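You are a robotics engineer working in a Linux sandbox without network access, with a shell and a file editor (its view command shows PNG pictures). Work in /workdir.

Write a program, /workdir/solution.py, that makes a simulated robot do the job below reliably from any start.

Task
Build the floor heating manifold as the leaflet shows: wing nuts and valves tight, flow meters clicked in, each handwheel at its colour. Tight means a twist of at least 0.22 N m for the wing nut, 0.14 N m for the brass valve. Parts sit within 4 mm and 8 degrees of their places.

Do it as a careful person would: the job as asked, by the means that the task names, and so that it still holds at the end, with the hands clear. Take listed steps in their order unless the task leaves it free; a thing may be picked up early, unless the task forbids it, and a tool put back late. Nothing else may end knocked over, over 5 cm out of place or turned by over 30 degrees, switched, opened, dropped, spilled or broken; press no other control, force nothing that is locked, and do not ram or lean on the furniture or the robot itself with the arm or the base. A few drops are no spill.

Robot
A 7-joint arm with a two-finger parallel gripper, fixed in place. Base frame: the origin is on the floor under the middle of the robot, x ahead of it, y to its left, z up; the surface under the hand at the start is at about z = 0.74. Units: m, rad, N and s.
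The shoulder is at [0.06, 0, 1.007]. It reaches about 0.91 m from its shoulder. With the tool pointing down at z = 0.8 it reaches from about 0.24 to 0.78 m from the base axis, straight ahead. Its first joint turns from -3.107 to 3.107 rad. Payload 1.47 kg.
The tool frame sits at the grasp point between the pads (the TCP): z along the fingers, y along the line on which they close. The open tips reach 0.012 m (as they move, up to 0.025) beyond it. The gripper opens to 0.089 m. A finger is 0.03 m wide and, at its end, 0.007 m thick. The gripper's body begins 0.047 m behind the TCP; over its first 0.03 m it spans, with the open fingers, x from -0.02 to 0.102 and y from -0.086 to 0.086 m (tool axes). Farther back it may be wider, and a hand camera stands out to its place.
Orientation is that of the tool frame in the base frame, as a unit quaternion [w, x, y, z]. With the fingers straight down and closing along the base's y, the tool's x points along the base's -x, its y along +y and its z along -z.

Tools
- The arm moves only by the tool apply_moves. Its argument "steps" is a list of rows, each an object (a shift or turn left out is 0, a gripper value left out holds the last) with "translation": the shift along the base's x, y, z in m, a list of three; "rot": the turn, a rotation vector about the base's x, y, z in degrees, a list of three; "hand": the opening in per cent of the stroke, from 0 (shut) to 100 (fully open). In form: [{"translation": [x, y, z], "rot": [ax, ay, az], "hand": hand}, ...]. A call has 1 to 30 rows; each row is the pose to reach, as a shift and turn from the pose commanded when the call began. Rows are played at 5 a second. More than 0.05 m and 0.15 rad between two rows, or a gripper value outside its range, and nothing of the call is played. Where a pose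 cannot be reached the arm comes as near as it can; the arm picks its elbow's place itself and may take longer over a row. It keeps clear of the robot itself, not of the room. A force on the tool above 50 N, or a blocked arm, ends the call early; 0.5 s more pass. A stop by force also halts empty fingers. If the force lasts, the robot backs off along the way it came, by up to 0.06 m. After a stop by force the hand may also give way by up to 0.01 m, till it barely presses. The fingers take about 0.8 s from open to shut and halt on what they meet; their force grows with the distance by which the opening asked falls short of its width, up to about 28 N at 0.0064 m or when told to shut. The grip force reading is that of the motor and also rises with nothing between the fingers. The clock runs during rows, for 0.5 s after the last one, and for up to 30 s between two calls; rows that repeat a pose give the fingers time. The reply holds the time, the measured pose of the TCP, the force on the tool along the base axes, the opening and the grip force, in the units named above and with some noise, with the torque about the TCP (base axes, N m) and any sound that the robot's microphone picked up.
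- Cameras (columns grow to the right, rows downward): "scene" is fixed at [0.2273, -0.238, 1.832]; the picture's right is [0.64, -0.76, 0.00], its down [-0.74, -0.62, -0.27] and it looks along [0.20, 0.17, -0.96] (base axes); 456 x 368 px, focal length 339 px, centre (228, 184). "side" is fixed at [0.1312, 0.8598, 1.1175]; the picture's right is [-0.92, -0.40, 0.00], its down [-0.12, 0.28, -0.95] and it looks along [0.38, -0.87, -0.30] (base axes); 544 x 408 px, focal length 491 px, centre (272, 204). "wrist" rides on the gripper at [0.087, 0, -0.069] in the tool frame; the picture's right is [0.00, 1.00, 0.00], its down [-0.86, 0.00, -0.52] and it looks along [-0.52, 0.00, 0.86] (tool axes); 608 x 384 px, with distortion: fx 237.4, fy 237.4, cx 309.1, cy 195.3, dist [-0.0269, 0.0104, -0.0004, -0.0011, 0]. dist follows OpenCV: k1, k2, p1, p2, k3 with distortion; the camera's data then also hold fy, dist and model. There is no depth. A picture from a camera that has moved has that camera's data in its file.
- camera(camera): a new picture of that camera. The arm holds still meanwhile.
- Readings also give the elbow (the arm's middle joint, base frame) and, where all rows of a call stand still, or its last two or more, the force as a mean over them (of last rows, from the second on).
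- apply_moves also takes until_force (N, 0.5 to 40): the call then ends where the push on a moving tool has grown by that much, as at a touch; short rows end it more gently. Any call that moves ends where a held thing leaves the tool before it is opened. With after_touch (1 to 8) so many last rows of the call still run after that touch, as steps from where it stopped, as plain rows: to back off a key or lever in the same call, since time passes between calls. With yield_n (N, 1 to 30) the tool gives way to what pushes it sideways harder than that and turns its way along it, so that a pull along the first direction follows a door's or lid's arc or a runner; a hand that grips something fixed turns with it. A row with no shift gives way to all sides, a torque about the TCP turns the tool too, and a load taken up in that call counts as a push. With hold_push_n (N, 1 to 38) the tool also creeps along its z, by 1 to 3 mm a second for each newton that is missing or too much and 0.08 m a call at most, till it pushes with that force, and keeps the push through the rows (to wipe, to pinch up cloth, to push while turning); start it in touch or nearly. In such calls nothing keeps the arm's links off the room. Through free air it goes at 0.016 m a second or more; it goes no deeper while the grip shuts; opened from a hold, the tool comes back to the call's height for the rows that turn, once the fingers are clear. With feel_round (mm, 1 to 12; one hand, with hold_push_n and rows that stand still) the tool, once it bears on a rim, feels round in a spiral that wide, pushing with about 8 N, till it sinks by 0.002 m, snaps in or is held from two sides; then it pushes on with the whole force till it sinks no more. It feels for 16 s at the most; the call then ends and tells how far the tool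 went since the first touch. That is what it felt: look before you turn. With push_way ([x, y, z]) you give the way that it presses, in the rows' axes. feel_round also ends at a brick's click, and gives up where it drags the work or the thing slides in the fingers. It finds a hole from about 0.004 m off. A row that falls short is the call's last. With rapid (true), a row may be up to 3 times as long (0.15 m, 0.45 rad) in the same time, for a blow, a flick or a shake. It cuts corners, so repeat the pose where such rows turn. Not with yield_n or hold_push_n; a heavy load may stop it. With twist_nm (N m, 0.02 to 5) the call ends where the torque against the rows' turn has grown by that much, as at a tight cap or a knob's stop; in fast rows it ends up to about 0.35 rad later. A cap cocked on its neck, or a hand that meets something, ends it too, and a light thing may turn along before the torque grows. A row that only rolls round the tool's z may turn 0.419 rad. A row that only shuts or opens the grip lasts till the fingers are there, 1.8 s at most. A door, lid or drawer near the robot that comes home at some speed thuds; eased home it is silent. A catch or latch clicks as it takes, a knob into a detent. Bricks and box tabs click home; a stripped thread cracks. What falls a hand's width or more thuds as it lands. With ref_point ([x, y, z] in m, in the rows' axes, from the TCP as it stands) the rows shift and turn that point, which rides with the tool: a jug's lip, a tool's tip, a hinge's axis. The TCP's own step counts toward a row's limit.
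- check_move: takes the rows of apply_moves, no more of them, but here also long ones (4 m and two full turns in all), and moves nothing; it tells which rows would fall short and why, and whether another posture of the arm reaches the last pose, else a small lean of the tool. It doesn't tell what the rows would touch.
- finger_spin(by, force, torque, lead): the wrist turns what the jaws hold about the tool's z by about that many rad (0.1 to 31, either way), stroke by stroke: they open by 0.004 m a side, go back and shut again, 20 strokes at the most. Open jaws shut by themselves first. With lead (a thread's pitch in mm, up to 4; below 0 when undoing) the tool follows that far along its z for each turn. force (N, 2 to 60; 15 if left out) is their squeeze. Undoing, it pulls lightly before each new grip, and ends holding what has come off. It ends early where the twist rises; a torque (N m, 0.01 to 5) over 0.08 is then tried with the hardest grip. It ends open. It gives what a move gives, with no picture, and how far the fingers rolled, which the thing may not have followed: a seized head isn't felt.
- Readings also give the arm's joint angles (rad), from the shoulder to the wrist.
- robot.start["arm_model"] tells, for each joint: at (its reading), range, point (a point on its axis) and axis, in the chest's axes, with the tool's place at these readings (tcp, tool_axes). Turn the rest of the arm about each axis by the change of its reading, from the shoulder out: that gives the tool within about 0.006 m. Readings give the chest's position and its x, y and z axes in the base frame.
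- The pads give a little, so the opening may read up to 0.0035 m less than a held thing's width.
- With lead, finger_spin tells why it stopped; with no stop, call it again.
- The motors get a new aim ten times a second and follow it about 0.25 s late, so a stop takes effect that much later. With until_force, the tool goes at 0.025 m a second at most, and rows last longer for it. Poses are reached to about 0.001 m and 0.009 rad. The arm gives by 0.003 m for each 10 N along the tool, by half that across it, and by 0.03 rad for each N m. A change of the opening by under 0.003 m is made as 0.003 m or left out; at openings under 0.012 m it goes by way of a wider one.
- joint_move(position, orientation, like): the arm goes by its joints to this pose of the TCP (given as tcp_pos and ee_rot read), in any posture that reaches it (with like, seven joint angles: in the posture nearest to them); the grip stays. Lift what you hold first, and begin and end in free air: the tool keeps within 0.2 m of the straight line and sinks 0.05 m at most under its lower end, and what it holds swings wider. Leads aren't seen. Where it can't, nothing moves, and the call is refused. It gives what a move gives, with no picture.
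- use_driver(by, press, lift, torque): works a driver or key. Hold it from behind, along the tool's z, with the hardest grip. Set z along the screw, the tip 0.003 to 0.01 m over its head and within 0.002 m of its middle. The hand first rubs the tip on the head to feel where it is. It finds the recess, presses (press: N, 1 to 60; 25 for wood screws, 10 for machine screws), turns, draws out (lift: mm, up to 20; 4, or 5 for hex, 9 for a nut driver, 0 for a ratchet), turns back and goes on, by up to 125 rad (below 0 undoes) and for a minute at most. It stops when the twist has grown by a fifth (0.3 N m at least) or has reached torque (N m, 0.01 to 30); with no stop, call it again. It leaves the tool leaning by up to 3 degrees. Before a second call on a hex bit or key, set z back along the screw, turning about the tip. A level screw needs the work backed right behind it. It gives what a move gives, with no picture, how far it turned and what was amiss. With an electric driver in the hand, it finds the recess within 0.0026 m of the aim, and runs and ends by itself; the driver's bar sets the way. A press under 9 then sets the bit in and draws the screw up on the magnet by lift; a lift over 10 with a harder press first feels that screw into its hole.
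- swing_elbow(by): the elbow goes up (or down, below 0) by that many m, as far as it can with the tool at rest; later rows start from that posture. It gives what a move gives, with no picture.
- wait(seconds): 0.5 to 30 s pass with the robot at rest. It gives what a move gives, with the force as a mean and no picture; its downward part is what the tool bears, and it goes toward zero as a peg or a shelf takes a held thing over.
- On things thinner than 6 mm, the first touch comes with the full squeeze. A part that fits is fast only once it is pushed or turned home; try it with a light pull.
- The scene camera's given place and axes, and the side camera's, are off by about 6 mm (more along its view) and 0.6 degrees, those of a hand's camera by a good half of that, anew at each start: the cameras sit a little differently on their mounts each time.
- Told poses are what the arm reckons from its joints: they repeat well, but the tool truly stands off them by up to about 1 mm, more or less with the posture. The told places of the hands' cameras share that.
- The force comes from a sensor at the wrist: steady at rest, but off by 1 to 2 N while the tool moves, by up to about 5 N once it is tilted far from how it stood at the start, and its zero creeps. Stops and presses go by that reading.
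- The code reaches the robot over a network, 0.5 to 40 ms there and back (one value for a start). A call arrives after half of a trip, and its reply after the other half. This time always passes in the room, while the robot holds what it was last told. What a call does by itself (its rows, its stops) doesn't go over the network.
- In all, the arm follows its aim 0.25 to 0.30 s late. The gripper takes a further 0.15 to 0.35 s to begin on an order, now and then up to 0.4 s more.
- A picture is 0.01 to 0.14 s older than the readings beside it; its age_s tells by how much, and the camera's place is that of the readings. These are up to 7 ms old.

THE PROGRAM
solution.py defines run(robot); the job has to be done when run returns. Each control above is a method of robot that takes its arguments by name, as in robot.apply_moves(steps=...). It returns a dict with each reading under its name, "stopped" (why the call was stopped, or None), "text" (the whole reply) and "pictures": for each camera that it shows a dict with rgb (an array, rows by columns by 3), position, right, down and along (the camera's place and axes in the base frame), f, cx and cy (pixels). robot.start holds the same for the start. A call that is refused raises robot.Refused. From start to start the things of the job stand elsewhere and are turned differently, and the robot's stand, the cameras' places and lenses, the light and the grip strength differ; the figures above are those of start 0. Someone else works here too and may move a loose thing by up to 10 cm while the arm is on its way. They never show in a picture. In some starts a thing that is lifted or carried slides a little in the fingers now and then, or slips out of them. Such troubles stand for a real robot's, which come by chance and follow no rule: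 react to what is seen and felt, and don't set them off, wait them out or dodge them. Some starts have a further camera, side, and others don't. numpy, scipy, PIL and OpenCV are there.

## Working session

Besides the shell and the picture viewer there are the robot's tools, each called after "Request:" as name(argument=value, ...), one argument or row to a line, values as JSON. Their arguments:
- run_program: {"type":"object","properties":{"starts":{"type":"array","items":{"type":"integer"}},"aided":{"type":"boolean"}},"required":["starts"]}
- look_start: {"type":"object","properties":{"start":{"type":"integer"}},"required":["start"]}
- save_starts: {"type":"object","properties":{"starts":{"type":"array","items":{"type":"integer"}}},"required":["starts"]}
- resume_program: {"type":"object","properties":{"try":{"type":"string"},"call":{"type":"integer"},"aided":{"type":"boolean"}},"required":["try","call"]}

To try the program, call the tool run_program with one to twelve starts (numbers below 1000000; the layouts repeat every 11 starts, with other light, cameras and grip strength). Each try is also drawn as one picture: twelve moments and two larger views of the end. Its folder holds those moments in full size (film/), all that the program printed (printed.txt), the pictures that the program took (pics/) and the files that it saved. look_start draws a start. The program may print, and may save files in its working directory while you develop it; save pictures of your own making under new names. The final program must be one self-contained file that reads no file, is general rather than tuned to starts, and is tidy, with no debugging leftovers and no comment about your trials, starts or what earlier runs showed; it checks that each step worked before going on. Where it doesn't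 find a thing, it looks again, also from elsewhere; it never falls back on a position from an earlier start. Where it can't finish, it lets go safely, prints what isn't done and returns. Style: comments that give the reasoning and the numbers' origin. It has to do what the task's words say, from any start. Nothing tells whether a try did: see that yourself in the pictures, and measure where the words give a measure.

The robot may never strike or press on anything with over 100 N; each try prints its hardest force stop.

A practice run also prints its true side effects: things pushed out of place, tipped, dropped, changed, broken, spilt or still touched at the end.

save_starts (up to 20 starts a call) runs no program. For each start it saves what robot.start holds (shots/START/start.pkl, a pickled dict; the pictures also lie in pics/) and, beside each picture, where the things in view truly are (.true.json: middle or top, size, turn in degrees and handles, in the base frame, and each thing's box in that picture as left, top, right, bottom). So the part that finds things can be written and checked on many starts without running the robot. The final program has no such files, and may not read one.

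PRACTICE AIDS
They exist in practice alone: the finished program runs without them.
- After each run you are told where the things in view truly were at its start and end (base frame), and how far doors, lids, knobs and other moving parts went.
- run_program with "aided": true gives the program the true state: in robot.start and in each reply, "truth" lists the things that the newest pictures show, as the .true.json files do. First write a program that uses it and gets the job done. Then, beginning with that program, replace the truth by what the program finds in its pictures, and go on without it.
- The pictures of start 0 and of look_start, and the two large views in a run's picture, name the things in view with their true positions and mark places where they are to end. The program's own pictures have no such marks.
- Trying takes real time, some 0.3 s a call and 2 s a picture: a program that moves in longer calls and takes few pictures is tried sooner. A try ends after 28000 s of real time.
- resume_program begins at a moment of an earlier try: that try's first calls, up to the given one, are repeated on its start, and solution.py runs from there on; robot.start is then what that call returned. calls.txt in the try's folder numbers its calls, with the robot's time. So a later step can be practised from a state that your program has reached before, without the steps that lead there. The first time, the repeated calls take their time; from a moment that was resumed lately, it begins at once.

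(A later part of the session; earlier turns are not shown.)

```bash
cd /workdir && cat src/a_core.py src/f_arm.py
```

```text
from collections import namedtuple
from functools import cached_property, lru_cache
from itertools import chain, islice, permutations, product

import cv2
import numpy as np
from numpy.linalg import norm
from scipy.ndimage import map_coordinates
from scipy.optimize import least_squares
from scipy.spatial import ConvexHull, Delaunay, cKDTree
from scipy.spatial.distance import cdist
from scipy.spatial.transform import Rotation

MM, DEG = 0.001, np.pi / 180
X, Y, Z = np.eye(3)


class Trouble(Exception):
    """A step did not work; the caller looks again and retries, or gives up."""


# ---------------------------------------------------------------- geometry

def turn(vector):
    """The rotation matrix of a rotation vector."""
    return cv2.Rodrigues(np.asarray(vector, float))[0]


def turn_vector(R):
    return Rotation.from_matrix(R).as_rotvec()


def unit(v):
    return v / norm(v)


def heading(v):
    return np.arctan2(v[1], v[0])


def wrap(angle, period=2 * np.pi):
    return (angle + period / 2) % period - period / 2


class Pose:
    """A rigid frame: axes R (as columns) and origin p."""

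    def __init__(self, R=np.eye(3), p=(0, 0, 0)):
        self.R, self.p = np.array(R, float), np.array(p, float)

    def __matmul__(self, other):
        return Pose(self.R @ other.R, self(other.p))

    def __call__(self, points):
        return np.asarray(points) @ self.R.T + self.p

    def inv(self):
        return Pose(self.R.T, -self.p @ self.R)

    def shifted(self, by):
        return Pose(self.R, self.p + by)

    def turned(self, vector, about=None):
        about, R = self.p if about is None else about, turn(vector)
        return Pose(R @ self.R, about + R @ (self.p - about))

    def back(self, distance):
        """This tool pose, drawn back along its fingers."""
        return self.shifted(-distance * self.R[:, 2])


def tool_axes(azimuth, tilt=0.0):
    """Fingers down, the hand camera looking toward the azimuth; a tilt above 0 points the fingers that way too."""
    return turn(Z * azimuth) @ turn(-Y * tilt) @ np.diag([-1.0, 1, -1])


def tool_pose(reply):
    w, x, y, z = reply["ee_rot"]
    return Pose(Rotation.from_quat([x, y, z, w]).as_matrix(), reply["tcp_pos"])


class Kinematics:
    """The arm's model from robot.start, to know reach and posture before a move is asked for."""

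    def __init__(self, start):
        model = start["arm_model"]
        chest = Pose(np.array(start["chest axes"]).T, start["chest position"])
        self.at = np.array(model["at"])
        self.low, self.high = np.array(model["range"]).T
        self.points = chest(model["point"])
        self.axes = np.array([chest.R @ unit(np.array(a)) for a in model["axis"]])
        self.tool = chest @ Pose(np.array(model["tool_axes"]).T, model["tcp"])
        self.cross = np.array([np.cross(np.eye(3), a) for a in self.axes])

    def forward(self, q):
        """The tool's pose, and a point and the direction of each joint's axis."""
        d = (q - self.at)[:, None, None]
        turns = np.eye(3) + np.sin(d) * self.cross + (1 - np.cos(d)) * (self.cross @ self.cross)
        R, t, points, axes = np.eye(3), np.zeros(3), np.empty((7, 3)), np.empty((7, 3))
        for i in range(7):
            points[i], axes[i] = R @ self.points[i] + t, R @ self.axes[i]
            R = R @ turns[i]
            t = points[i] - R @ self.points[i]
        return Pose(R, t) @ self.tool, points, axes

    def solve(self, pose, near=None):
        """Joint angles with the elbow up (third joint near 0), or None where the pose is out of reach."""
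        q = np.array([heading(pose.p - self.points[0]), 0.2, 0, 1.8, 0, 1.4, 0]) if near is None else near
        for _ in range(40):
            tool, points, axes = self.forward(q)
            miss = np.r_[pose.p - tool.p, 0.3 * turn_vector(pose.R @ tool.R.T), -0.01 * q[2]]
            J = np.vstack([np.cross(axes, tool.p - points).T, 0.3 * axes.T, 0.01 * np.eye(7)[2]])
            step = np.linalg.solve(J.T @ J + 1e-4 * np.eye(7), J.T @ miss)
            q = q + step * min(1, 0.5 / np.abs(step).max())
            q[6] = wrap(q[6])
            q[:6] = np.clip(q[:6], self.low[:6] + 0.05, self.high[:6] - 0.05)
            if np.abs(step).max() < 1e-3:
                break
        return q if norm(miss[:6]) < 1.5 * MM and self.low[6] + 0.03 < q[6] < self.high[6] - 0.03 else None


# ---------------------------------------------------------------- the arm

STROKE = 0.089


class Arm:
    """The robot's controls, and what its last reply told."""

    def __init__(self, robot):
        self.robot, self.kinematics = robot, Kinematics(robot.start)
        self.read(robot.start)

    def read(self, reply):
        self.pose, self.joints = tool_pose(reply), np.array(reply["joint angles"])
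        self.opening, self.stopped, self.text = reply["opening"], bool(reply["stopped"]), reply["text"]
        self.force, self.torque = np.array(reply["contact_force"]), np.array(reply["wrist_torque"])

    def step(self, shift=0 * Z, spin=0 * Z, pace=30 * MM, **guards):
        """A straight move in rows of at most pace, the last one twice to come to rest. Tells whether it was stopped."""
        rolls = norm(np.cross(spin, self.pose.R[:, 2])) < 0.02 * norm(spin)
        count = int(np.ceil(max(1, norm(shift) / pace, norm(spin) / (0.4 if rolls else 0.14))))
        for done in range(0, count, 29):
            parts = np.arange(1, min(29, count - done) + 1) / count
            rows = [{"translation": (shift * k).tolist(), "rot": (spin * k / DEG).tolist()} for k in (*parts, parts[-1])]
            self.read(self.robot.apply_moves(steps=rows, **guards))
            if self.stopped:
                break
        return self.stopped

    def reach(self, target, within=3 * MM, **options):
        """Goes straight to the pose. The joints move in jerks of about 1 mm, so it may take another pass or two."""
        for _ in range(3):
            shift, spin = target.p - self.pose.p, turn_vector(target.R @ self.pose.R.T)
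            if norm(shift) < within and norm(spin) < 0.012:
                return
            if self.step(shift, spin, **options):
                raise Trouble("the hand was stopped on its way")
        if norm(target.p - self.pose.p) > within + 1.5 * MM:
            raise Trouble("the arm falls short")

    def swing(self, path):
        """Follows a path of joint angles: in one go, or by rows where the robot finds no way of its own."""
        poses = [self.kinematics.forward(q)[0] for q in path]
        x, y, z, w = Rotation.from_matrix(poses[-1].R).as_quat()
        try:
            self.read(self.robot.joint_move(position=poses[-1].p.tolist(), orientation=[w, x, y, z], like=path[-1].tolist()))
        except self.robot.Refused:
            for pose in poses[2::2]:
                self.reach(pose, 10 * MM)
        if self.stopped:
            raise Trouble("the hand was stopped on its way")

    def fingers(self, opening):
        self.read(self.robot.apply_moves(steps=[{"hand": 100 * min(1.0, opening / STROKE)}, {}]))


class Obstacles:
    """The table's top and points on the surfaces of things, to measure clearances against."""

    def __init__(self, table, things=(), points=np.zeros((0, 3))):
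        self.table, self.points = table, np.vstack([points] + [t.pose(t.shape.skin) for t in things])

    def distances(self, shape, pose, most):
        local = pose.inv()(self.points)
        near = ((local > shape.corners.min(0) - most) & (local < shape.corners.max(0) + most)).all(1)
        distances = np.full(len(local), most)
        distances[near] = shape.distance(local[near])
        return distances

    def around(self, shape, pose, within):
        return Obstacles(self.table, points=self.points[self.distances(shape, pose, within) < within])

    def gap(self, shape, pose, most=30 * MM):
        """The room between the shape at this pose and the things."""
        return self.distances(shape, pose, most).min(initial=most)

    def height(self, shape, pose):
        return pose(shape.corners)[:, 2].min() - self.table

    def arm_gap(self, joints):
        """The room round forearm and wrist, taken as 60 mm thick about the line through their joints."""
        line = np.vstack([np.linspace(joints[3], joints[5], 8), np.linspace(joints[5], joints[6], 3)])
        return cdist(line, self.points[::10]).min(initial=line[:, 2].min() - self.table) - 60 * MM


def hand(opening):
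    return hand_shape(round(opening / MM))
```

```bash
cd /workdir && cat src/i_job.py
```

```text
# ---------------------------------------------------------------- the job

# Heights in mm: of each part's origin over the table once it is built in, and how far above that it first touches.
SEATED = {"bar": 51, "strap": 68, "nut": 74, "meter": 70.5, "valve": 70, "wheel": 96}
ENTRY = {"bar": 12, "strap": 14, "nut": 8, "meter": 6.5, "valve": 7, "wheel": 12}
PITCH = {"nut": 1.25, "valve": 1.5}
TIGHT = {"nut": 0.22, "valve": 0.14}
# Where a part is tried next if it does not go in: rings 1.3 mm apart, about the play of the ports and holes.
OFFSETS = [0 * Z] + [turn(Z * (a + 15 * r) * DEG) @ X * 1.3 * r * MM for r in (1, 2) for a in range(0, 360, 60)]


class Job:
    """Builds the manifold in the leaflet's order."""

    def __init__(self, robot):
        self.arm = Arm(robot)
        self.bench = Bench(self.arm)
        self.planner = Planner(self.bench)

    def build(self):
        bench = self.bench
        bench.take_stock()
        red, blue = [self.install(kind, bench.board @ Pose(p=Y * y * MM))
                     for kind, y in (("red bar", BAR_ROW), ("blue bar", -BAR_ROW))]
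        for kind, x in product(("strap", "nut"), STUDS):
            self.install(kind, bench.board @ Pose(p=X * x * MM))
        for kind, bar in ("meter", red), ("valve", blue):
            self.measure(bar)
            parts = [self.install(kind, bar.pose @ Pose(p=X * x * MM)) for x in STATIONS]
        for colour, valve in zip(bench.colours, parts):
            self.install(f"{colour} wheel", valve.pose)

    def install(self, kind, place):
        """Brings a part of this kind to its seat over the place. Whatever goes wrong, it looks again and retries."""
        bench = self.bench
        seat = Pose(place.R, np.r_[place.p[:2], bench.table + SEATED[family(kind)] * MM])
        for _ in range(14):
            self.sought = bench.board.p
            try:
                things = [t for t in bench.things if t.kind == kind and t.loose]
                plan = self.planner.best(things, seat)
                if plan is None:
                    self.shove(things)
                    continue
                plan = self.pick(plan, seat)
                if plan.builds:
                    self.fasten(plan.thing, plan.goal)
                    plan.thing.loose = False
                    return plan.thing
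                self.put_down(plan.goal)
            except Trouble as trouble:
                print(f"{kind}: {trouble}; looking again")
                self.let_go()
                bench.search(kind, self.sought)
        raise Trouble(f"a {kind} could not be built in")

    # ------------------------------------------------------------ fetching

    def shove(self, things):
        sweep = self.planner.shove(things)
        if sweep is None:
            raise Trouble("none is in reach")
        thing, start, shift = sweep
        self.sought = thing.middle
        self.arm.fingers(0)
        self.bench.travel(start.back(HOVER))
        self.arm.reach(start, 0.7 * MM, until_force=6)
        self.arm.step(shift, until_force=15)
        self.arm.step(-0.1 * shift)
        self.arm.reach(self.arm.pose.back(HOVER))
        self.bench.things.remove(thing)
        self.bench.search(thing.kind, thing.middle + shift)

    def pick(self, plan, seat):
        """Takes the part up after a last look at it from close by; returns the plan as it then stands."""
        arm, bench, thing = self.arm, self.bench, plan.thing
        self.sought = thing.middle
        arm.fingers(plan.grasp.opening)
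        bench.travel((thing.pose @ plan.grasp.tool).back(HOVER))
        if not bench.confirm(thing):
            raise Trouble("it is not where it was")
        plan = self.planner.best([thing], seat)
        if plan is None:
            raise Trouble("no grasp fits")
        tool, grasp = thing.pose @ plan.grasp.tool, plan.grasp
        if abs(arm.opening - grasp.opening) > 2 * MM:
            arm.fingers(grasp.opening)
        if norm(turn_vector(tool.R @ arm.pose.R.T)) > 0.3:
            bench.travel(tool.back(HOVER))
        thing.failures.append(tool.R)
        arm.reach(tool.back(30 * MM), 1.2 * MM)
        arm.reach(tool, 0.8 * MM, pace=5 * MM, until_force=6)
        arm.fingers(0)
        # The pads centre the part between them; what the hand is off in the other two directions stays.
        off = tool.inv()(arm.pose.p) * [1, 0, 1]
        bench.held, bench.grasp = thing, grasp._replace(tool=grasp.tool @ Pose(p=off))
        self.check_hold()
        bench.look()
        arm.step(Z * 25 * MM, pace=8 * MM)
        self.check_hold()
        thing.failures.pop()
        return plan

    def check_hold(self):
        """The opening reads up to 3.5 mm less than the width, and a hexagon may turn from its corners to its flats."""
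        if not -5 * MM < self.arm.opening - self.bench.grasp.width < 4 * MM:
            raise Trouble("it is not in the fingers as it should be")

    def put_down(self, goal):
        arm, bench, thing = self.arm, self.bench, self.bench.held
        tool = goal @ bench.grasp.tool
        bench.travel(tool.shifted(Z * 20 * MM))
        bench.look()
        if arm.opening < 3 * MM:
            raise Trouble("it has slipped out")
        self.sought = goal.p
        arm.step(-Z * 27 * MM, pace=2 * MM, until_force=3)
        self.release(bench.grasp.opening)
        if thing.upright:
            thing.pose = Pose(turn(Z * heading(goal.R[:, 0])), np.r_[thing.pose.p[:2], bench.table - thing.shape.corners[:, 2].min()])

    def release(self, opening):
        """Opens the fingers and draws them back along their length."""
        arm, bench = self.arm, self.bench
        bench.held.pose, bench.held = arm.pose @ bench.grasp.tool.inv(), None
        arm.fingers(opening)
        arm.reach(arm.pose.back(45 * MM).shifted(Z * 5 * MM), pace=12 * MM)

    def let_go(self):
        """Frees the hand after something went wrong; what it still holds is put down on the table."""
        arm, bench, thing = self.arm, self.bench, self.bench.held
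        if thing and arm.opening > 3 * MM:
            arm.step(Z * 25 * MM, pace=5 * MM, until_force=10)
            self.planner.obstacles = bench.obstacles()
            R = (arm.pose @ bench.grasp.tool.inv()).R
            goal = self.planner.spot_for(thing, bench.grasp, Pose(R, -Z * (thing.shape.corners @ R[2]).min()))
            return self.put_down(goal)
        bench.held = None
        arm.step(-arm.pose.R[:, 2] * 30 * MM, pace=10 * MM)

    # ------------------------------------------------------------ fastening

    def measure(self, bar):
        """The ports' places follow from the bar's, which has some play in its saddles."""
        views = [view for x in (-0.05, 0.05) for view in
                 self.bench.gaze(bar.pose((x, 0, 0)), [(0, -25, 0.2), (70 * np.sign(x), -10, 0.2)])]
        for size in 1, 0.3:
            score, _ = fit(bar, views, self.bench.others(bar), size * on_table(2 * MM, 0.01))
        return score

    def fasten(self, thing, goal):
        arm, bench, kind = self.arm, self.bench, family(thing.kind)
        tool = goal @ bench.grasp.tool
        bench.travel(tool.shifted(Z * (ENTRY[kind] + 20) * MM))
        self.check_hold()
        self.sought = goal.p
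        engage = {"bar": self.lower, "strap": self.lower, "meter": self.push, "wheel": self.push}.get(kind, self.start_thread)
        for offset in OFFSETS:
            arm.reach(tool.shifted(offset + Z * (ENTRY[kind] + 4) * MM), 0.6 * MM)
            bench.look()
            if engage(kind, tool):
                break
            arm.step(Z * (tool.p[2] + (ENTRY[kind] + 4) * MM - arm.pose.p[2]), pace=3 * MM)
            self.check_hold()
        else:
            raise Trouble("it does not go in")
        if kind in PITCH:
            self.tighten(kind)
        self.release(bench.grasp.width + 12 * MM)
        thing.pose = Pose(turn(Z * heading(thing.pose.R[:, 0])), np.r_[thing.pose.p[:2], goal.p[2]])
        bench.look()
        if kind == "wheel":
            arm.fingers(0)
            top = Pose(arm.pose.R, thing.pose(Z * 22 * MM)).back(fingertip(0))
            arm.reach(top.back(8 * MM))
            arm.step(-Z * 16 * MM, pace=MM, until_force=2)
            arm.step(-Z * 20 * MM, pace=MM, until_force=36)
            arm.reach(top.back(30 * MM))

    def lower(self, kind, tool):
        """The 9 N are a bar's weight and a light push."""
        self.arm.step(-Z * (ENTRY[kind] + 10) * MM, pace=2 * MM, until_force=9)
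        return self.arm.pose.p[2] < tool.p[2] + 2 * MM

    def push(self, kind, tool):
        """Push fits take up to 35 N. At 5 mm a second the stop comes some 4 N late, still short of the robot's 50."""
        arm = self.arm
        arm.step(-Z * 10 * MM, pace=MM, until_force=2)
        arm.step(-Z * (ENTRY[kind] + 16) * MM, pace=MM, until_force=36)
        return arm.pose.p[2] < tool.p[2] + 1.5 * MM

    def start_thread(self, kind, tool):
        """Turns the part under a light push; a thread that has caught then holds against a pull."""
        arm = self.arm
        arm.step(-Z * 10 * MM, pace=MM, until_force=2)
        arm.step(spin=-Z * (2.6 - arm.joints[6]), hold_push_n=4)
        arm.step(Z * 4.5 * MM, pace=1.5 * MM)
        if arm.force[2] < -2.5:
            arm.step(-Z * 2.7 * MM)
            return True
        arm.step(Z * 4 * MM)
        arm.step(spin=Z * (arm.joints[6] + 2.1))
        return False

    def tighten(self, kind):
        """Half turns, after which both the wings and the hexagon lie in the pads as before."""
        arm = self.arm
        for _ in range(20):
            arm.fingers(0.052 if kind == "nut" else 0.036)
            arm.step(spin=Z * np.pi)
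            arm.fingers(0)
            if arm.step(-Z * PITCH[kind] * MM / 2, -Z * np.pi, twist_nm=TIGHT[kind]):
                for _ in range(12):
                    if arm.joints[6] > 2.9:
                        break
                    arm.step(spin=-Z * 4 * DEG)
                    if arm.torque[2] > 2 * TIGHT[kind]:
                        return
        raise Trouble("it does not get tight")


def run(robot):
    job = Job(robot)
    try:
        job.build()
    except Trouble as trouble:
        print(trouble)
```

```bash
cd /workdir && cat src/g_bench.py src/h_plan.py
```

```text
# ---------------------------------------------------------------- the bench

# The hand camera in the tool's frame, as the robot's data give it; it looks straight down at a tilt of -31 degrees.
CAMERA = Pose(np.array([[0, 1, 0], [-0.856, 0, -0.517], [-0.517, 0, 0.856]]).T, (0.087, 0, -0.069))
OVERHEAD = -31 * DEG
PARTS = {"rack": 1, "red bar": 1, "blue bar": 1, "strap": 2, **{f"{name} wheel": 1 for name in WHEEL_COLOURS},
         "meter": 4, "valve": 4, "nut": 2}
# The least score that counts as a find: plain bright shapes match better than glass and gleaming metal do.
LEAST = {"rack": 0.8, "bar": 0.58, "strap": 0.8, "wheel": 0.72, "meter": 0.52, "valve": 0.46, "nut": 0.55}
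# From 0.36 m up the camera sees 0.9 x 0.4 m, so these places round the board cover the bench with a wide overlap.
SURVEY = [(-0.33, 0, 0), (0, -0.12, 0), (0.3, -0.12, 0), (0.36, 0.05, 0), (0.15, 0.12, 0)]


class Bench:
    """What stands on the table, as the hand camera has seen it, and safe ways through it."""

    def __init__(self, arm):
        self.arm, self.kinematics = arm, arm.kinematics
        self.table, self.mount, self.table_colour = 0.74, Pose(), None
        self.things, self.held, self.grasp = [], None, None

    def others(self, thing):
        return [t for t in self.things if t is not thing]

    def obstacles(self, but=None):
        return Obstacles(self.table, self.others(but or self.held))

    def inward(self, point):
        return heading(self.kinematics.points[0] - point)

    # ------------------------------------------------------------ moving

    def room(self, obstacles, joints):
        """The clearance of arm, hand and load from the things, and the height of hand and load over the table."""
        tool, points, _ = self.kinematics.forward(joints)
        solids = [(hand(self.arm.opening), tool)]
        if self.held:
            solids.append((self.held.shape, tool @ self.grasp.tool.inv()))
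        return (min(obstacles.arm_gap(points), *(obstacles.gap(*solid) for solid in solids)),
                min(obstacles.height(*solid) for solid in solids))

    def raised(self, pose, height):
        """The pose lifted to this height, and drawn in if it is out of reach there; with its joint angles."""
        inward = turn(Z * self.inward(pose.p)) @ X
        for draw in range(0, 200, 25):
            lifted = pose.shifted(Z * max(0, self.table + height - pose.p[2]) + inward * draw * MM)
            joints = self.kinematics.solve(lifted, self.arm.joints if pose is self.arm.pose else None)
            if joints is not None:
                return lifted, joints
        return None, None

    def travel(self, target):
        """Goes up, over and down to the pose, on the lowest way that clears everything.

        75 mm over the table also clears loose parts that have been moved since they were seen."""
        obstacles = self.obstacles()
        for height in 0.11, 0.14, 0.17, 0.2, 0.24, 0.29, 0.35:
            (leave, first), (arrive, last) = self.raised(self.arm.pose, height), self.raised(target, height)
            if leave and arrive:
                path = np.linspace(first, last, 3 + 2 * int(np.abs(last - first).max() / 0.2))
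                if all(gap > 22 * MM and over > 75 * MM for gap, over in (self.room(obstacles, q) for q in path)):
                    self.arm.reach(leave)
                    self.arm.swing(path)
                    return self.arm.reach(target)
        raise Trouble("there is no clear way")

    # ------------------------------------------------------------ looking

    def look(self):
        picture = self.arm.robot.camera(camera="wrist")["pictures"]["wrist"]
        view = View(picture, self.mount, self.arm.pose, self.arm.opening)
        return view if self.table_colour is None else read_picture(view, self.table_colour)

    def gaze(self, point, sides, count=None):
        """Views of the point from the first count of these sides that the arm can take.

        A side is the camera's azimuth (0: looking at the robot), the hand's tilt and the distance."""
        views, obstacles = [], self.obstacles()
        for azimuth, tilt, distance in sides:
            R = tool_axes(self.inward(point) + azimuth * DEG, tilt * DEG)
            pose = Pose(R, point - R @ CAMERA(Z * distance))
            joints = self.kinematics.solve(pose)
            if len(views) != count and joints is not None and min(self.room(obstacles, joints)) > 25 * MM:
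                try:
                    self.travel(pose)
                    views.append(self.look())
                except Trouble:
                    pass
        return views

    def survey(self, azimuth=0):
        sides = [(azimuth, -31, 0.36), (azimuth, -20, 0.33), (0, -31, 0.36), (180 - 30, 0, 0.36)]
        return [view for place in SURVEY for view in self.gaze(self.board(place), sides, 1)]

    def find_board(self):
        start = self.arm.robot.start["pictures"]
        board = spot_board(View(start["wrist"], Pose()), self.table) or spot_board(View(start["scene"], Pose()), self.table)
        for distance, azimuth in product((0.5, 0.65), (40, 0, 80, -40, -80)):
            if board is None:
                # From 0.45 m the fingers stay above the leaflet, wherever that stands.
                for view in self.gaze(turn(Z * azimuth * DEG) @ X * distance + Z * self.table, [(0, -20, 0.45)]):
                    board = spot_board(view, self.table)
        if board is None:
            raise Trouble("the board is not in sight")
        return board

    def take_stock(self):
        """Finds and measures the board, reads its colour labels and finds all parts."""
        self.board = self.find_board()
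        for view in self.gaze(self.board.p, [(0, -31, 0.36)]):
            self.board = spot_board(view, self.table) or self.board
        # Until the leaflet has been seen, the hand keeps out of the whole space behind the board.
        self.things = [Thing("board", self.board, False)]
        self.things += [Thing("leaflet", self.board @ Pose(p=(x, 0.19, 0)), False) for x in (-0.2, 0.2)]
        sides = [(0, -31, 0.3), (0, 0, 0.24), (-70, -5, 0.22), (-135, -20, 0.26), (70, -5, 0.22), (135, -20, 0.26)]
        close, wide = self.gaze(self.board((0, -0.02, BOARD_TOP * MM)), sides), self.survey()
        self.board, self.mount = calibrate(close + wide[1::3], self.board)
        self.table, self.things[0].pose = self.board.p[2], self.board
        beside = self.board(np.array(list(product(np.r_[-500:-190:10, 190:500:10], range(-150, 150, 10), [0]))) * MM)
        colours = []
        for view in wide:
            view.camera = view.told @ self.mount
            colours.append(view.sample(log_colour(view.rgb), beside[None])[0][view.shows(beside)])
        self.table_colour = np.median(np.vstack(colours), 0)[:2]
        for view in close + wide:
            read_picture(view, self.table_colour)
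        self.colours = self.read_labels(close)
        self.things[1:] = Search(wide, self.board, self.things[:1]).leaflet() or self.things[1:]
        self.update(wide)
        if self.missing():
            self.update(wide + self.survey(60))
        # Where things rest there is table, also to put a part down on.
        self.table_top = Delaunay([t.middle[:2] for t in self.things if t.kind != "leaflet"])

    def read_labels(self, views):
        """The colour of the label before each station."""
        patches = self.board(np.array([[(x + d, y, BOARD_TOP) for d in range(-16, 17, 2)] for x, y, *_ in LABELS[2:]]) * MM)
        likeness = {name: sum(view.sample(view.looks[colour], patches).mean(1) for view in views)
                    for name, colour in WHEEL_COLOURS.items()}
        return max(permutations(likeness), key=lambda names: sum(likeness[name][i] for i, name in enumerate(names)))

    def missing(self):
        counts = {kind: count - sum(t.kind == kind for t in self.things) for kind, count in PARTS.items()}
        return {kind: count for kind, count in counts.items() if count}

    def update(self, views):
        """Forgets the loose things that these views do not show in their places, and finds those that are missing."""
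        search = Search(views, self.board, self.things)
        for thing in [t for t in self.things if t.loose]:
            solid = [t for t in self.others(thing) if t.kind != "rack" or not search.in_rack(thing)]
            score, seen = fit(thing, search.best_views(thing), solid, on_table(1.5 * MM, 0.03))
            if seen > 0.7 and score < LEAST[family(thing.kind)]:
                self.things.remove(thing)
        for kind, count in self.missing().items():
            self.things += search.find(kind, count, LEAST[family(kind)])

    def search(self, kind, near):
        """Looks for a part: round the place where it was last, then over the whole bench, then from other sides."""
        sides = [(0, -31, 0.3), (70, -10, 0.28), (-70, -10, 0.28), (150, 0, 0.3), (-150, 0, 0.3), (150, 15, 0.36)]
        self.arm.fingers(STROKE)
        views = self.gaze(np.r_[near[:2], self.table], sides, 3)
        for azimuth in None, 0, 60, -60:
            if azimuth is not None:
                views += self.survey(azimuth)
            self.update(views)
            if kind not in self.missing():
                return

    def confirm(self, thing):
        """Measures a part from where the hand stands. Tells whether it is there."""
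        view, others = self.look(), [t for t in self.others(thing) if t.kind != "rack"]
        angle = min(0.15, 3 * MM / thing.shape.radius)
        if thing.upright:
            angle = {"valve": 0.3, "meter": 0, "wheel": 0}.get(family(thing.kind), angle)
        freedom, rolls = on_table(3 * MM, angle), thing.kind == "nut" and not thing.upright
        if rolls:
            freedom = np.vstack([freedom, np.r_[0.2 * thing.pose.R[:, 2], 0, 0, 0]])
        for size in 1, 0.4:
            score, seen = fit(thing, [view], others, size * freedom, tries=90)
        if rolls:
            axis = thing.pose.R[:, 2]
            wings = unit(np.cross(Z, axis))
            thing.pose = Pose(np.array([wings, np.cross(axis, wings), axis]).T, thing.pose.p)
        return score > LEAST[family(thing.kind)] * min(1, seen / 0.6)


# ---------------------------------------------------------------- planning grasps

# A pinch: the point between the pads and the direction in which they close, in the part's frame; the width there,
# and how far the fingertips may pass that point (mm); whether the part can be built in by it.
Pinch = namedtuple("Pinch", "middle closing width depths builds")


def round_about(height, width, depths, builds, angles=range(0, 180, 15)):
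    return [Pinch(Z * height, turn(Z * a * DEG) @ X, width, depths, builds) for a in angles]


ANY_DEPTH = (9, 7, 5, 3.5)
PINCHES = {
    "bar": [Pinch(Z * 7, Y, 34, (10, 7, 4, 1), True)],
    "strap": [Pinch(Z * 2.5 + Y * y, X, 22, (6,), y == 0) for y in (0, -25, 25, -50, 50)],
    "nut": [Pinch(Z * 5.5, Y, 16, (3.5,), True), Pinch(Z * 15.5, X, 42, (8.2, 5), False),
            Pinch(Z * 10.5, Z, 21, ANY_DEPTH, False)],
    # Held by its glass, a meter bears with its collar on the fingertips and cannot slip under the push.
    "meter": round_about(34, 15.5, (6,), True) + round_about(20.5, 25, ANY_DEPTH, False)
             + [Pinch(Z * 28.5, Z, 57, ANY_DEPTH, False)],
    "valve": round_about(14.5, 23.4, (5, 3.5), True, (30, 90, 150)) + round_about(14.5, 27, ANY_DEPTH, False, (0, 60, 120))
             + [Pinch(Z * 19, Z, 38, ANY_DEPTH, False)],
    "wheel": round_about(13, 30, ANY_DEPTH, True) + [Pinch(Z * 11, Z, 22, ANY_DEPTH, False)],
}
# How far a part may lean when it is let go: a third of the angle at which it would topple from its foot.
LEAN = {"meter": 6, "valve": 9, "nut": 18, "wheel": 15, "strap": 0, "bar": 0}
HOVER = 55 * MM

Grasp = namedtuple("Grasp", "tool width opening")  # the tool's pose in the part's frame
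Plan = namedtuple("Plan", "cost thing grasp goal builds")  # the goal is the part's next pose


class Planner:
    """Chooses the next part and grasp: into its seat at once, or to a free spot where a better grasp can follow.

    A lying part is taken from the side and stood up; one that is hemmed in or far off is first laid nearer."""

    def __init__(self, bench):
        self.bench, self.kinematics = bench, bench.kinematics

    def strain(self, tool):
        """What it costs that a pose is near the arm's limits: infinite where it is out of reach."""
        q = self.kinematics.solve(tool)
        if q is None:
            return np.inf
        return 4 * (max(0, 0.8 - q[3]) + max(0, q[3] - 2.9) + max(0, 0.3 - abs(q[5])) + max(0, abs(q[6]) - 2.7))

    def options(self, thing):
        """Each way to point the fingers at each pinch whose pads would be about level: its cost and what it is good for.

        Each further regrasp costs 10, more than any awkwardness."""
        kind = family(thing.kind)
        for pinch, sign in product(PINCHES[kind], (1, -1)):
            y = sign * thing.pose.R @ pinch.closing
            z = unit(y * y[2] - Z + 1e-9 * X)
            for tilt in np.arange(-50, 51, 5) * DEG if abs(y[2]) < np.sin(33 * DEG) else ():
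                R = turn(y * tilt) @ np.array([np.cross(y, z), y, z]).T
                slant = np.arccos(np.clip(-R[:, 2] @ thing.pose.R[:, 2], -1, 1))
                cost = abs(tilt) + 4 * abs(y[2]) + abs(wrap(heading(-R[:, 0]) - self.bench.inward(thing.middle))) / 8
                cost += norm(pinch.middle[:2]) / 25 + 2 * sum(norm(turn_vector(R @ failed.T)) < 0.3 for failed in thing.failures)
                if pinch.builds and slant < (50 if kind in ("bar", "strap") else 2.6) * DEG:
                    yield cost, thing, "build", pinch, R
                if len(pinch.depths) > 1 or thing.upright:
                    if slant < 92 * DEG:
                        yield cost + 10, thing, "stand", pinch, R
                    if not thing.upright and len(RESTS[kind]) > 1:
                        yield cost + 20, thing, "lay", pinch, R

    def best(self, things, seat):
        """The cheapest plan for one of these parts, or None."""
        surroundings, best = {thing: self.bench.obstacles(thing) for thing in things}, None
        for cost, thing, purpose, pinch, R in sorted(chain(*map(self.options, things)), key=lambda option: option[0]):
            if best and cost > best.cost - 0.3:
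                break
            self.obstacles = surroundings[thing]
            grasps = list(islice(self.grasps(thing, pinch, R, purpose), 4))
            if grasps:
                extra, grasp, attitude = min(grasps, key=lambda g: g[0])
                tool = thing.pose @ grasp.tool
                cost += extra + self.strain(tool) + self.strain(tool.back(HOVER)) + self.strain(tool.shifted(Z * 25 * MM))
                if cost < (best.cost if best else np.inf) and self.fits(tool, grasp.width, 0):
                    goal = self.seat_for(thing, grasp, seat) if purpose == "build" else self.spot_for(thing, grasp, attitude)
                    best = Plan(cost, thing, grasp, goal, purpose == "build") if goal else best
        return best

    def grasps(self, thing, pinch, R, purpose):
        """The places of the pinch on the pads, and the openings, with which the hand fits in; the surest first."""
        middle, width, near = thing.pose(pinch.middle * MM), pinch.width * MM, None
        places = [(abs(shift) / 8 + (max(pinch.depths) - depth) / (1 if thing.kind == "nut" else 5), shift, depth)
                  for shift, depth in product((0,) if purpose == "build" else (0, -3, 3, -6, 6, -9, 9), pinch.depths)]
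        for cost, shift, depth in sorted(places):
            tool = Pose(R, middle - R @ (shift * MM, 0, fingertip(width) - depth * MM))
            floor, held = self.obstacles.height(hand(width), tool), thing.pose.inv() @ tool
            # A lying nut may have rolled on its hub till a wing touches the table: there the tips have to brush it.
            brushes = thing.kind == "nut" and depth > 8 and floor > -0.5 * MM
            if floor < 1.2 * MM and not brushes:
                continue
            lean, attitude = (0, None) if purpose == "build" else self.set_down(thing, held, width, purpose)
            if lean is None:
                continue
            if near is None:
                if self.kinematics.solve(tool) is None:
                    return
                near, itself = self.obstacles.around(hand(width + 10 * MM), tool, 20 * MM), Obstacles(0, [thing])
            for play in 7 * MM, 4.5 * MM, 3 * MM:
                opened = hand(width + 2 * play)
                gap = min(near.gap(opened, tool, 5 * MM), near.height(opened, tool) + 2 * MM)
                if gap > (2.5 * MM if play > 3 * MM else 1.2 * MM):
                    gap = min(gap, near.gap(hand(width), tool, 5 * MM), self.obstacles.gap(opened, tool.back(25 * MM), 5 * MM))
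                    if gap > 1.2 * MM and itself.gap(hand(width + 3 * MM), tool, MM) > 0.4 * MM:
                        cost += 5 * lean + max(0, 2 - floor / MM) * (not brushes) + 4 * MM / gap + 4 * MM / min(play, 5 * MM) - 1.6
                        yield cost, Grasp(held, width, width + 2 * play), attitude
                    break

    def set_down(self, thing, held, width, purpose):
        """The part's lean and its attitude on the table, such that the hand stays above the table; or None."""
        if purpose == "lay":
            axis, rest = thing.pose.R[:, 2], next(R for R, _ in RESTS[family(thing.kind)] if R[2, 2] < 0.9)
            choices = [(0, turn(unit(np.cross(Z, axis)) * (np.arccos(rest[2, 2]) - np.arccos(axis[2]))) @ thing.pose.R)]
        else:
            pivot = unit(np.cross(Z, held.R[:, 2]) + 1e-9 * X)
            choices = ((lean, turn(pivot * lean)) for lean in np.arange(0, LEAN[family(thing.kind)] + 1, 3) * DEG)
        for lean, R in choices:
            attitude = Pose(R, -Z * (thing.shape.corners @ R[2]).min())
            if all(Obstacles(0).height(hand(width + play), attitude @ held) > 1.2 * MM for play in (0, 12 * MM)):
                return lean, attitude
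        return None, None

    def fits(self, tool, opening, margin):
        """Whether arm and hand can stand at this pose."""
        joints = self.kinematics.solve(tool)
        return (joints is not None and self.obstacles.arm_gap(self.kinematics.forward(joints)[1]) > 15 * MM
                and self.obstacles.gap(hand(opening), tool) > margin)

    def seat_for(self, thing, grasp, seat):
        """The seat, turned as the part's symmetry allows. What is to be screwed starts with the wrist wound back."""
        kind = family(thing.kind)
        goals = [seat.turned(Z * a * DEG) for a in range(0, 360, {"bar": 360, "strap": 180}.get(kind, 20))]
        wanted = self.bench.inward(seat.p) + (120 * DEG if kind in ("nut", "valve") else 0)
        for goal in sorted(goals, key=lambda g: abs(wrap(heading(-(g @ grasp.tool).R[:, 0]) - wanted))):
            tool = goal @ grasp.tool
            if self.strain(tool) + self.strain(tool.shifted(Z * HOVER)) < 2.5 and self.fits(tool, grasp.width + 8 * MM, 0.5 * MM):
                return goal
        return None

    def spot_for(self, thing, grasp, attitude):
        """A pose on the bare table, at an easy reach and with as much room round it as can be had."""
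        bench, shoulder = self.bench, self.kinematics.points[0]
        spots = bench.board(np.array(list(product(np.arange(-0.6, 0.65, 0.025), np.arange(-0.3, 0.3, 0.025), [0]))))
        spots = spots[bench.table_top.find_simplex(spots[:, :2]) >= 0]
        free = cKDTree(self.obstacles.points[::5, :2]).query(spots[:, :2])[0] - thing.shape.radius
        worth = np.minimum(free, 0.08) - 0.3 * np.abs(norm((spots - shoulder)[:, :2], axis=1) - 0.53)
        order = [k for k in np.argsort(-worth) if free[k] > 15 * MM][:24:3]
        # The yaw is that of the camera, for a lying part in the grasp that is to stand it up.
        # With the camera looking across the arm, the wrist stays high even where the hand lies low.
        lies = attitude.R[2, 2] < 0.5
        camera = attitude.R[:, 2] if lies else (attitude @ grasp.tool).R[:, 0]
        for spot, yaw in product(spots[order], np.array([90, -90, 60, -60, 120, -120, 30, -30, 0]) * DEG):
            goal = Pose(turn(Z * (bench.inward(spot) + yaw - heading(-camera))), spot) @ attitude
            tools = [goal @ grasp.tool, (goal @ grasp.tool).back(HOVER).shifted(Z * 0.03)]
            tools += [Pose(tool_axes(bench.inward(spot) + yaw, 20 * DEG), spot + Z * 25 * MM)] * int(lies)
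            if all(self.strain(tool) < 0.5 and self.fits(tool, grasp.opening, 10 * MM) for tool in tools):
                return goal
        return None

    def shove(self, things):
        """Where no grasp fits: a sweep of the shut fingers that brings a part out. The part, the start and the shift.

        The tips sweep just over the table, or over the board or the rack where the part lies against one of them."""
        options = []
        for thing, angle in product(things, np.arange(0, 360, 15) * DEG):
            obstacles, way = self.bench.obstacles(thing), turn(Z * angle) @ X
            rooms = [obstacles.gap(thing.shape, thing.pose.shifted(way * d * MM), 25 * MM) for d in (0, 10, 25, 40)]
            if min(rooms) > min(rooms[0], 0) - 1.5 * MM and self.bench.table_top.find_simplex((thing.middle + way * 0.04)[:2]) >= 0:
                options.append((rooms[-1] + rooms[1] + 5 * MM * np.cos(angle - self.bench.inward(thing.middle)), thing, way))
        for _, thing, way in sorted(options, key=lambda option: -option[0]):
            self.obstacles, itself = self.bench.obstacles(thing), Obstacles(0, [thing])
            outward = turn(Z * self.bench.inward(thing.middle)) @ Y
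            for height, tilt, side in product((2, 13.5, 17.5), (0, 12, 24, 36), (90, -90)):
                R = turn(outward * tilt * DEG) @ tool_axes(heading(way) + side * DEG)
                through = Pose(R, thing.middle).back(fingertip(0))
                through = through.shifted(Z * (height * MM - self.obstacles.height(hand(0), through)))
                run_up = next(d for d in np.arange(10, 200, 2) * MM if itself.gap(hand(0), through.shifted(-way * d)) > 3 * MM)
                start = through.shifted(-way * run_up)
                tools = [start.back(HOVER), start.back(15 * MM)] + [start.shifted(way * d * MM) for d in (0, 15, 30, 45)]
                if itself.gap(hand(0), through) < -2.5 * MM and all(self.fits(tool, 0, MM) for tool in tools):
                    return thing, start, way * 45 * MM
        return None
```

```bash
cd /workdir && cat src/c_shapes.py src/d_match.py
```

```text
# ---------------------------------------------------------------- shapes (mm)

TABLE, WOOD, STEEL, GLASS, PAPER, BRASS, RED, BLUE, YELLOW, GREEN, ORANGE, PURPLE = range(12)
WHEEL_COLOURS = {"yellow": YELLOW, "green": GREEN, "orange": ORANGE, "purple": PURPLE}


def box(x, y, z):
    return np.array([(a, b, c) for a in x for b in y for c in z], float)


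def rod(diameter, ends, axis=2, at=(0, 0), sides=20):
    """The corners of a round or six-sided piece along one of the axes."""
    angles = np.arange(sides) * 2 * np.pi / sides
    ring = np.c_[np.cos(angles), np.sin(angles)] * diameter / 2 + at
    return np.array([np.insert(point, axis, end) for point in ring for end in ends])


class Shape:
    """Convex pieces, each of one material, with points on their faces and edges for pictures and clearances."""

    def __init__(self, pieces, spacing):
        self.spacing = spacing * MM
        hulls = [ConvexHull(corners * MM) for corners, _ in pieces]
        planes = [np.unique(hull.equations.round(6) + 0.0, axis=0) for hull in hulls]
        self.planes, self.first = np.vstack(planes), np.cumsum([0] + [len(p) for p in planes[:-1]])
        self.corners = np.vstack([hull.points for hull in hulls])
        self.middle = (self.corners.min(0) + self.corners.max(0)) / 2
        self.radius = norm(self.corners - self.middle, axis=1).max()
        self.hulls, self.materials = hulls, [material for _, material in pieces]

    @cached_property
    def faces(self):
        """Evenly spread points of the outer surface: points, normals, materials."""
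        rows = []
        for hull, material in zip(self.hulls, self.materials):
            a, b, c = hull.points[hull.simplices].transpose(1, 0, 2)
            area = np.cumsum(norm(np.cross(b - a, c - a), axis=1)) / 2 / self.spacing ** 2
            n = np.arange(int(area[-1])) + 0.5
            i, along = np.searchsorted(area, n), np.sqrt(n * 0.7548777 % 1)[:, None]
            across = (n * 0.5698403 % 1)[:, None]  # steps of the plastic number leave no clumps or gaps
            points = a[i] + along * (b[i] - a[i] + across * (c[i] - b[i]))
            rows.append(np.c_[points, hull.equations[i, :3], np.full(len(n), material)])
        rows = np.vstack(rows)
        rows = rows[self.distance(rows[:, :3] + 0.3 * MM * rows[:, 3:6]) > 0]
        return rows[:, :3], rows[:, 3:6], rows[:, 6].astype(int)

    @cached_property
    def edges(self):
        """Points on the pieces' edges: points, tangents, both faces' normals, lengths, materials."""
        rows = []
        for hull, material in zip(self.hulls, self.materials):
            for i, k in np.ndindex(hull.neighbors.shape):
                one, other = hull.equations[[i, hull.neighbors[i, k]], :3]
                if i < hull.neighbors[i, k] and one @ other < 0.9999:
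                    a, b = hull.points[np.delete(hull.simplices[i], k)]
                    length = norm(b - a)
                    n = int(np.ceil(length / self.spacing))
                    rows += [np.r_[a + (b - a) * (j + 0.5) / n, unit(b - a), one, other, length / n, material]
                             for j in range(n)]
        rows = np.array(rows)
        return rows[:, :3], rows[:, 3:6], rows[:, 6:9], rows[:, 9:12], rows[:, 12], rows[:, 13].astype(int)

    @cached_property
    def skin(self):
        return np.vstack([self.faces[0], self.edges[0]])

    def distance(self, points):
        """How far each point lies outside, below 0 inside; near corners it errs on the safe side."""
        return np.maximum.reduceat(points @ self.planes[:, :3].T + self.planes[:, 3], self.first, 1).min(1)

    def hides(self, eye, points):
        """Whether the shape lies between the eye and each point."""
        rays = points - eye
        slope = (rays @ self.planes[:, :3].T).astype(np.float32)
        t = -(self.planes @ np.r_[eye, 1]).astype(np.float32) / np.where(slope == 0, 1e-12, slope)
        enter = np.maximum.reduceat(np.where(slope < 0, t, 0), self.first, 1)
        leave = np.minimum.reduceat(np.where(slope < 0, 9, t), self.first, 1)
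        return (enter < np.minimum(leave - 1e-4, 1 - 0.4 * MM / norm(rays, axis=1)[:, None])).any(1)


def bar_shape(band):
    """Origin in the tube's middle; the inlet is at -x and the outlets point to -y, as when it is built in."""
    cuts = (-138, -108, -95, 95, 108, 138)
    pieces = [(box(cuts[i:i + 2], (-17, 17), (-17, 17)), band if i % 2 else STEEL) for i in range(5)]
    pieces += [(rod(45, ends, 0, sides=6), BRASS) for ends in ((-152, -138), (138, 152))]
    pieces += [(rod(24, (-168, -152), 0), BRASS)]
    pieces += [(rod(24, (17, 25.5), 2, (x, 0)), STEEL) for x in STATIONS]
    pieces += [(rod(14, (-33, -17), 1, (x, 0), 12), BRASS) for x in STATIONS]
    return Shape(pieces, 4)


def board_shape():
    pieces = [(box((-175, 175), (-115, 95), (0, BOARD_TOP)), WOOD)]
    for x in STUDS:
        pieces += [(box((x - 11, x + 11), (-79, 79), (BOARD_TOP, 34)), STEEL), (rod(8, (34, STUD_TOP), 2, (x, 0)), STEEL)]
        pieces += [(box((x - 11, x + 11), (y - 3, y + 3), (34, 44)), STEEL) for y in (-75, -29, 29, 75)]
    return Shape(pieces, 6)


def nut_shape():
    wing = ((7, 3), (12, 3), (21, 12), (20.5, 19), (18, 21), (11, 19.5), (7, 11))
    wings = [np.array([(side * x, y, z) for x, z in wing for y in (-1.5, 1.5)]) for side in (-1, 1)]
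    return Shape([(corners, STEEL) for corners in [rod(16, (0, 11))] + wings], 1.6)


def leaflet_shape():
    """Origin in the middle of its lower edge; it leans back by 28 degrees."""
    return Shape([(box((-210, 210), (0, 3), (0, 320)) @ turn(-X * 28 * DEG).T, PAPER)], 10)


# The round parts have their origin in the middle of their foot, and z up along their axis.
SHAPES = {
    "meter": Shape([(rod(15, (0, 7)), BRASS), (rod(22, (7, 14)), BRASS), (rod(25, (14, 27)), RED),
                    (rod(15.5, (27, 57)), GLASS)], 2),
    "valve": Shape([(rod(15, (0, 7)), BRASS), (rod(27, (7, 22), sides=6), BRASS), (rod(17, (22, 26)), BRASS),
                    (rod(7.5, (26, 38), sides=12), STEEL)], 1.6),
    "nut": nut_shape(),
    "strap": Shape([(box((-11, 11), (-74, 74), (0, 5)), STEEL)]
                   + [(box((-11, 11), ends, (-9, 0)), STEEL) for ends in ((-74, -71), (71, 74))], 3),
    "red bar": bar_shape(RED),
    "blue bar": bar_shape(BLUE),
    "rack": Shape([(box((-105, 105), (-52, 52), (0, 16)), WOOD)], 5),
    "board": board_shape(),
    "leaflet": leaflet_shape(),
    **{f"{name} wheel": Shape([(rod(30, (0, 22)), colour)], 2) for name, colour in WHEEL_COLOURS.items()},
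}


def fingertip(opening):
    """How far the tips reach beyond the TCP: the fingers swing on 55 mm links, so 12 mm when open and 25 mm shut."""
    return -0.030 + np.sqrt(0.055 ** 2 - (opening / 2 - 0.009) ** 2)


@lru_cache(maxsize=None)
def hand_shape(opening_mm, whole=True):
    """The hand in the tool's frame, a little larger than it is; if not whole, what its own camera sees of it."""
    tip, half = fingertip(opening_mm * MM) / MM, opening_mm / 2
    outlines = ([(0, 0), (7, 0), (0, 36), (12, 36)], [(0, 36), (12, 30), (33, 54), (33, 72), (4, 72)])
    pieces = [np.array([(x, side * (half + out), tip - behind) for out, behind in outline for x in (-15, 15)])
              for outline in outlines for side in (-1, 1)]
    pieces += [box((-20, 20), (-half - 36, half + 36), (-100, -47))]
    if whole:
        pieces += [box((-56, 45), (-62, 62), (-230, -82)), box((40, 104), (-26, 26), (-110, -47))]
    return Shape([(corners, TABLE) for corners in pieces], 10)


class Thing:
    """Something on the table: its kind, its pose, and whether it is still to be built in."""

    def __init__(self, kind, pose, loose=True):
        self.kind, self.shape, self.pose, self.loose = kind, SHAPES[kind], pose, loose
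        self.failures = []  # the hand's attitudes in grasps of it that went wrong

    @property
    def middle(self):
        return self.pose(self.shape.middle)

    @property
    def upright(self):
        return self.pose.R[2, 2] > np.cos(20 * DEG)


# ---------------------------------------------------------------- matching shapes to pictures

# Seen from the table's colour, each material lies along a ray in the plane of the two log colour ratios:
# its direction and spread in degrees, and the distance from which on a pixel counts as that material.
HUES = {STEEL: (128, 50, 0.12), PAPER: (128, 50, 0.12), GLASS: (95, 80, 0.09), BRASS: (-79, 22, 0.27),
        RED: (-4, 34, 0.38), BLUE: (130, 28, 0.5), YELLOW: (-88, 15, 0.5), GREEN: (-160, 35, 0.35),
        ORANGE: (-57, 22, 0.45), PURPLE: (72, 28, 0.4)}


def ramp(x):
    return np.clip(x + 0.5, 0, 1)


def read_picture(view, table_colour):
    """Gives the view its maps: how much each pixel looks like each material, and its edges by direction."""
    smooth = cv2.GaussianBlur(view.rgb, (0, 0), 0.7)
    colour = log_colour(smooth)
    a, b = np.moveaxis(colour[..., :2] - table_colour, -1, 0)
    light = colour[..., 2] - np.median(colour[:len(colour) * 3 // 5, :, 2])
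    hue, distance = np.arctan2(b, a) / DEG, np.hypot(a, b)
    looks = np.zeros((12,) + a.shape, np.float32)
    for material, (direction, spread, least) in HUES.items():
        looks[material] = ramp(2 - 2 * np.abs(wrap(hue - direction, 360)) / spread) * ramp(1.2 * (distance / least - 1))
    looks[[STEEL, PAPER, GLASS]] *= ramp(colour[..., 2] * 2 - 7.6)  # the black fingers have no colour either
    looks[[STEEL, PAPER]] *= ramp(5 - 10 * distance)
    looks[BRASS] = np.maximum(looks[BRASS], 0.6 * ramp(4 * (light - 0.7)))  # a gleam on brass is white
    looks[YELLOW] *= 0.5 + 0.5 * ramp(3 * (distance + 0.8 * light - 0.7))  # brass that strong in colour is dark
    looks[WOOD] = ramp(-14 * (a + 0.6 * b + 0.04)) * ramp(4 - 8 * distance)
    view.looks = looks

    # The edge maps are 1 on an edge's crest however strong it is, and hold twice its normal's angle.
    gx, gy = (cv2.Sobel(np.log(smooth + 25), cv2.CV_32F, *order, scale=1 / 8) for order in ((1, 0), (0, 1)))
    xx, yy, xy = (gx * gx).sum(2), (gy * gy).sum(2), (gx * gy).sum(2)
    crest = cv2.dilate(xx + yy, np.ones((3, 3), np.uint8)) + 0.004
    view.ridges = np.dstack([(xx - yy) / crest, 2 * xy / crest])
    return view


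class Sighting:
    """What a view should show of a thing at about its pose: its faces, its edges and a rim of background."""

    def __init__(self, view, thing, others=(), most=260):
        self.view, shape, pose = view, thing.shape, thing.pose
        eye = pose.inv()(view.camera.p)

        def towards_eye(points):
            return (eye - points) / norm(eye - points, axis=1)[:, None]

        def thin(chosen, limit):
            chosen = np.flatnonzero(chosen)
            return chosen[np.linspace(0, len(chosen) - 1, min(limit, len(chosen))).astype(int)], max(1, len(chosen) / limit)

        points, normals, materials = shape.faces
        rays = towards_eye(points)
        facing = (normals * rays).sum(1)
        # Steel that mirrors the table has the table's colour.
        mirrors = (materials == STEEL) & ((2 * facing[:, None] * normals - rays) @ pose.R[2] < 0.1)
        k, share = thin((facing > 0.1) & ~mirrors, most)
        faces, face_materials, areas = points[k], materials[k], facing[k] * share * shape.spacing ** 2

        points, tangents, one, other, lengths, materials = shape.edges
        rays = towards_eye(points)
        front_one, front_other = (one * rays).sum(1) > 0, (other * rays).sum(1) > 0
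        outline = front_one != front_other
        k, share = thin(outline | (front_one & front_other & ((one * other).sum(1) < 0.6)), most)
        outward = np.cross(tangents[k], rays[k])
        lengths = lengths[k] * share * norm(outward, axis=1) * np.where(outline[k], 1, 0.6)
        outward *= (np.sign((outward * (one + other)[k]).sum(1)) / (norm(outward, axis=1) + 1e-9))[:, None]
        edges, tangents, outline = points[k], tangents[k], outline[k]
        rim = edges[outline] + outward[outline] * max(2.5 * MM, shape.spacing)

        points = np.vstack([faces, edges, rim])
        role = np.repeat([0, 1, 2], [len(faces), len(edges), len(rim)])
        seen = ~shape.hides(eye, np.where(role[:, None] == 2, 2 * points - eye, points))
        weight = np.r_[areas, lengths, lengths[outline]] * seen
        # A small piece of another material, like a band or a stem, tells more than its area.
        weight[role == 0] /= (np.bincount(face_materials, weight[role == 0], 12) + 2e-5)[face_materials] ** 0.65
        weight[role == 0] *= np.where(np.isin(face_materials, (RED, BLUE)), 2.5, 1)
        whole = np.array([weight[role == r].sum() for r in range(3)]) + 1e-12
        seen &= view.shows(pose(points), others)
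        self.share = weight[seen & (role == 1)].sum() / whole[1]
        self.points, self.role, self.weight = pose(points[seen]), role[seen], (weight / whole[role])[seen]
        self.material = np.r_[face_materials, materials[k], materials[k][outline]][seen]
        on_edge = self.points[self.role == 1]
        along = view.project(on_edge + tangents[seen[role == 1]] @ pose.R.T * MM) - view.project(on_edge)
        angle = 2 * np.arctan2(along[:, 0], -along[:, 1])
        self.normals = np.c_[np.cos(angle), np.sin(angle)]

    def scores(self, turns, shifts):
        """How well the picture agrees after each of these moves of the thing: about 1 at best, 0 for bare table."""
        if not len(self.points):
            return np.zeros(len(shifts))
        pixels = self.view.project(self.points @ turns.transpose(0, 2, 1) + shifts[:, None]).astype(np.float32)
        rows, columns = self.view.rgb.shape[:2]
        stacked = np.stack([pixels[..., 0], np.clip(pixels[..., 1], 0, rows - 1) + rows * self.material], -1)
        looks = cv2.remap(self.view.looks.reshape(-1, columns), stacked.astype(np.float32), None, cv2.INTER_LINEAR)
        score = looks @ (self.weight * np.array([0.6, 0, -0.4])[self.role])
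        if len(self.normals):
            ridges = cv2.remap(self.view.ridges, np.ascontiguousarray(pixels[:, self.role == 1]), None, cv2.INTER_LINEAR)
            score += 0.8 * (ridges * self.normals).sum(2) @ self.weight[self.role == 1]
        return score


def fit(thing, views, others, freedom, rounds=5, tries=60):
    """Moves the thing to where the views show it best, and returns its score and how many views' worth was seen.

    Each row of freedom is a turn about the thing's middle and a shift, by about as much as it may be off.
    The search draws moves at random and narrows in on the best of them."""
    sightings = [s for s in (Sighting(view, thing, others) for view in views) if s.share > 0.15]
    if not sightings:
        return 0.0, 0.0
    middle, random = thing.middle, np.random.default_rng(0)
    weights = np.array([1 / norm(s.view.camera.p - middle) for s in sightings])
    weights /= weights @ [max(s.share, 0.6) for s in sightings]

    def scores(steps):
        moves = steps @ freedom
        turns = Rotation.from_rotvec(moves[:, :3]).as_matrix()
        shifts = middle - turns @ middle + moves[:, 3:]
        return weights @ [s.scores(turns, shifts) for s in sightings] - 0.004 * (steps ** 2).sum(1)

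    mean, spread = np.zeros(len(freedom)), np.ones(len(freedom))
    for _ in range(rounds):
        steps = np.vstack([mean, mean + spread * random.standard_normal((tries, len(mean)))])
        best = steps[np.argsort(-scores(steps))[:max(4, tries // 10)]]
        rank = 1 / np.arange(1, len(best) + 1)
        mean = np.average(best, 0, rank)
        spread = 0.7 * np.sqrt(np.average((best - mean) ** 2, 0, rank)) + 0.3 * spread
    move = mean @ freedom
    thing.pose = thing.pose.turned(move[:3], middle).shifted(move[3:])
    return scores(mean[None])[0], sum(s.share for s in sightings)


def on_table(shift, angle):
    """The freedom of a thing that rests on the table."""
    return np.array([np.r_[0, 0, 0, X * shift], np.r_[0, 0, 0, Y * shift], np.r_[Z * angle, 0, 0, 0]])
```

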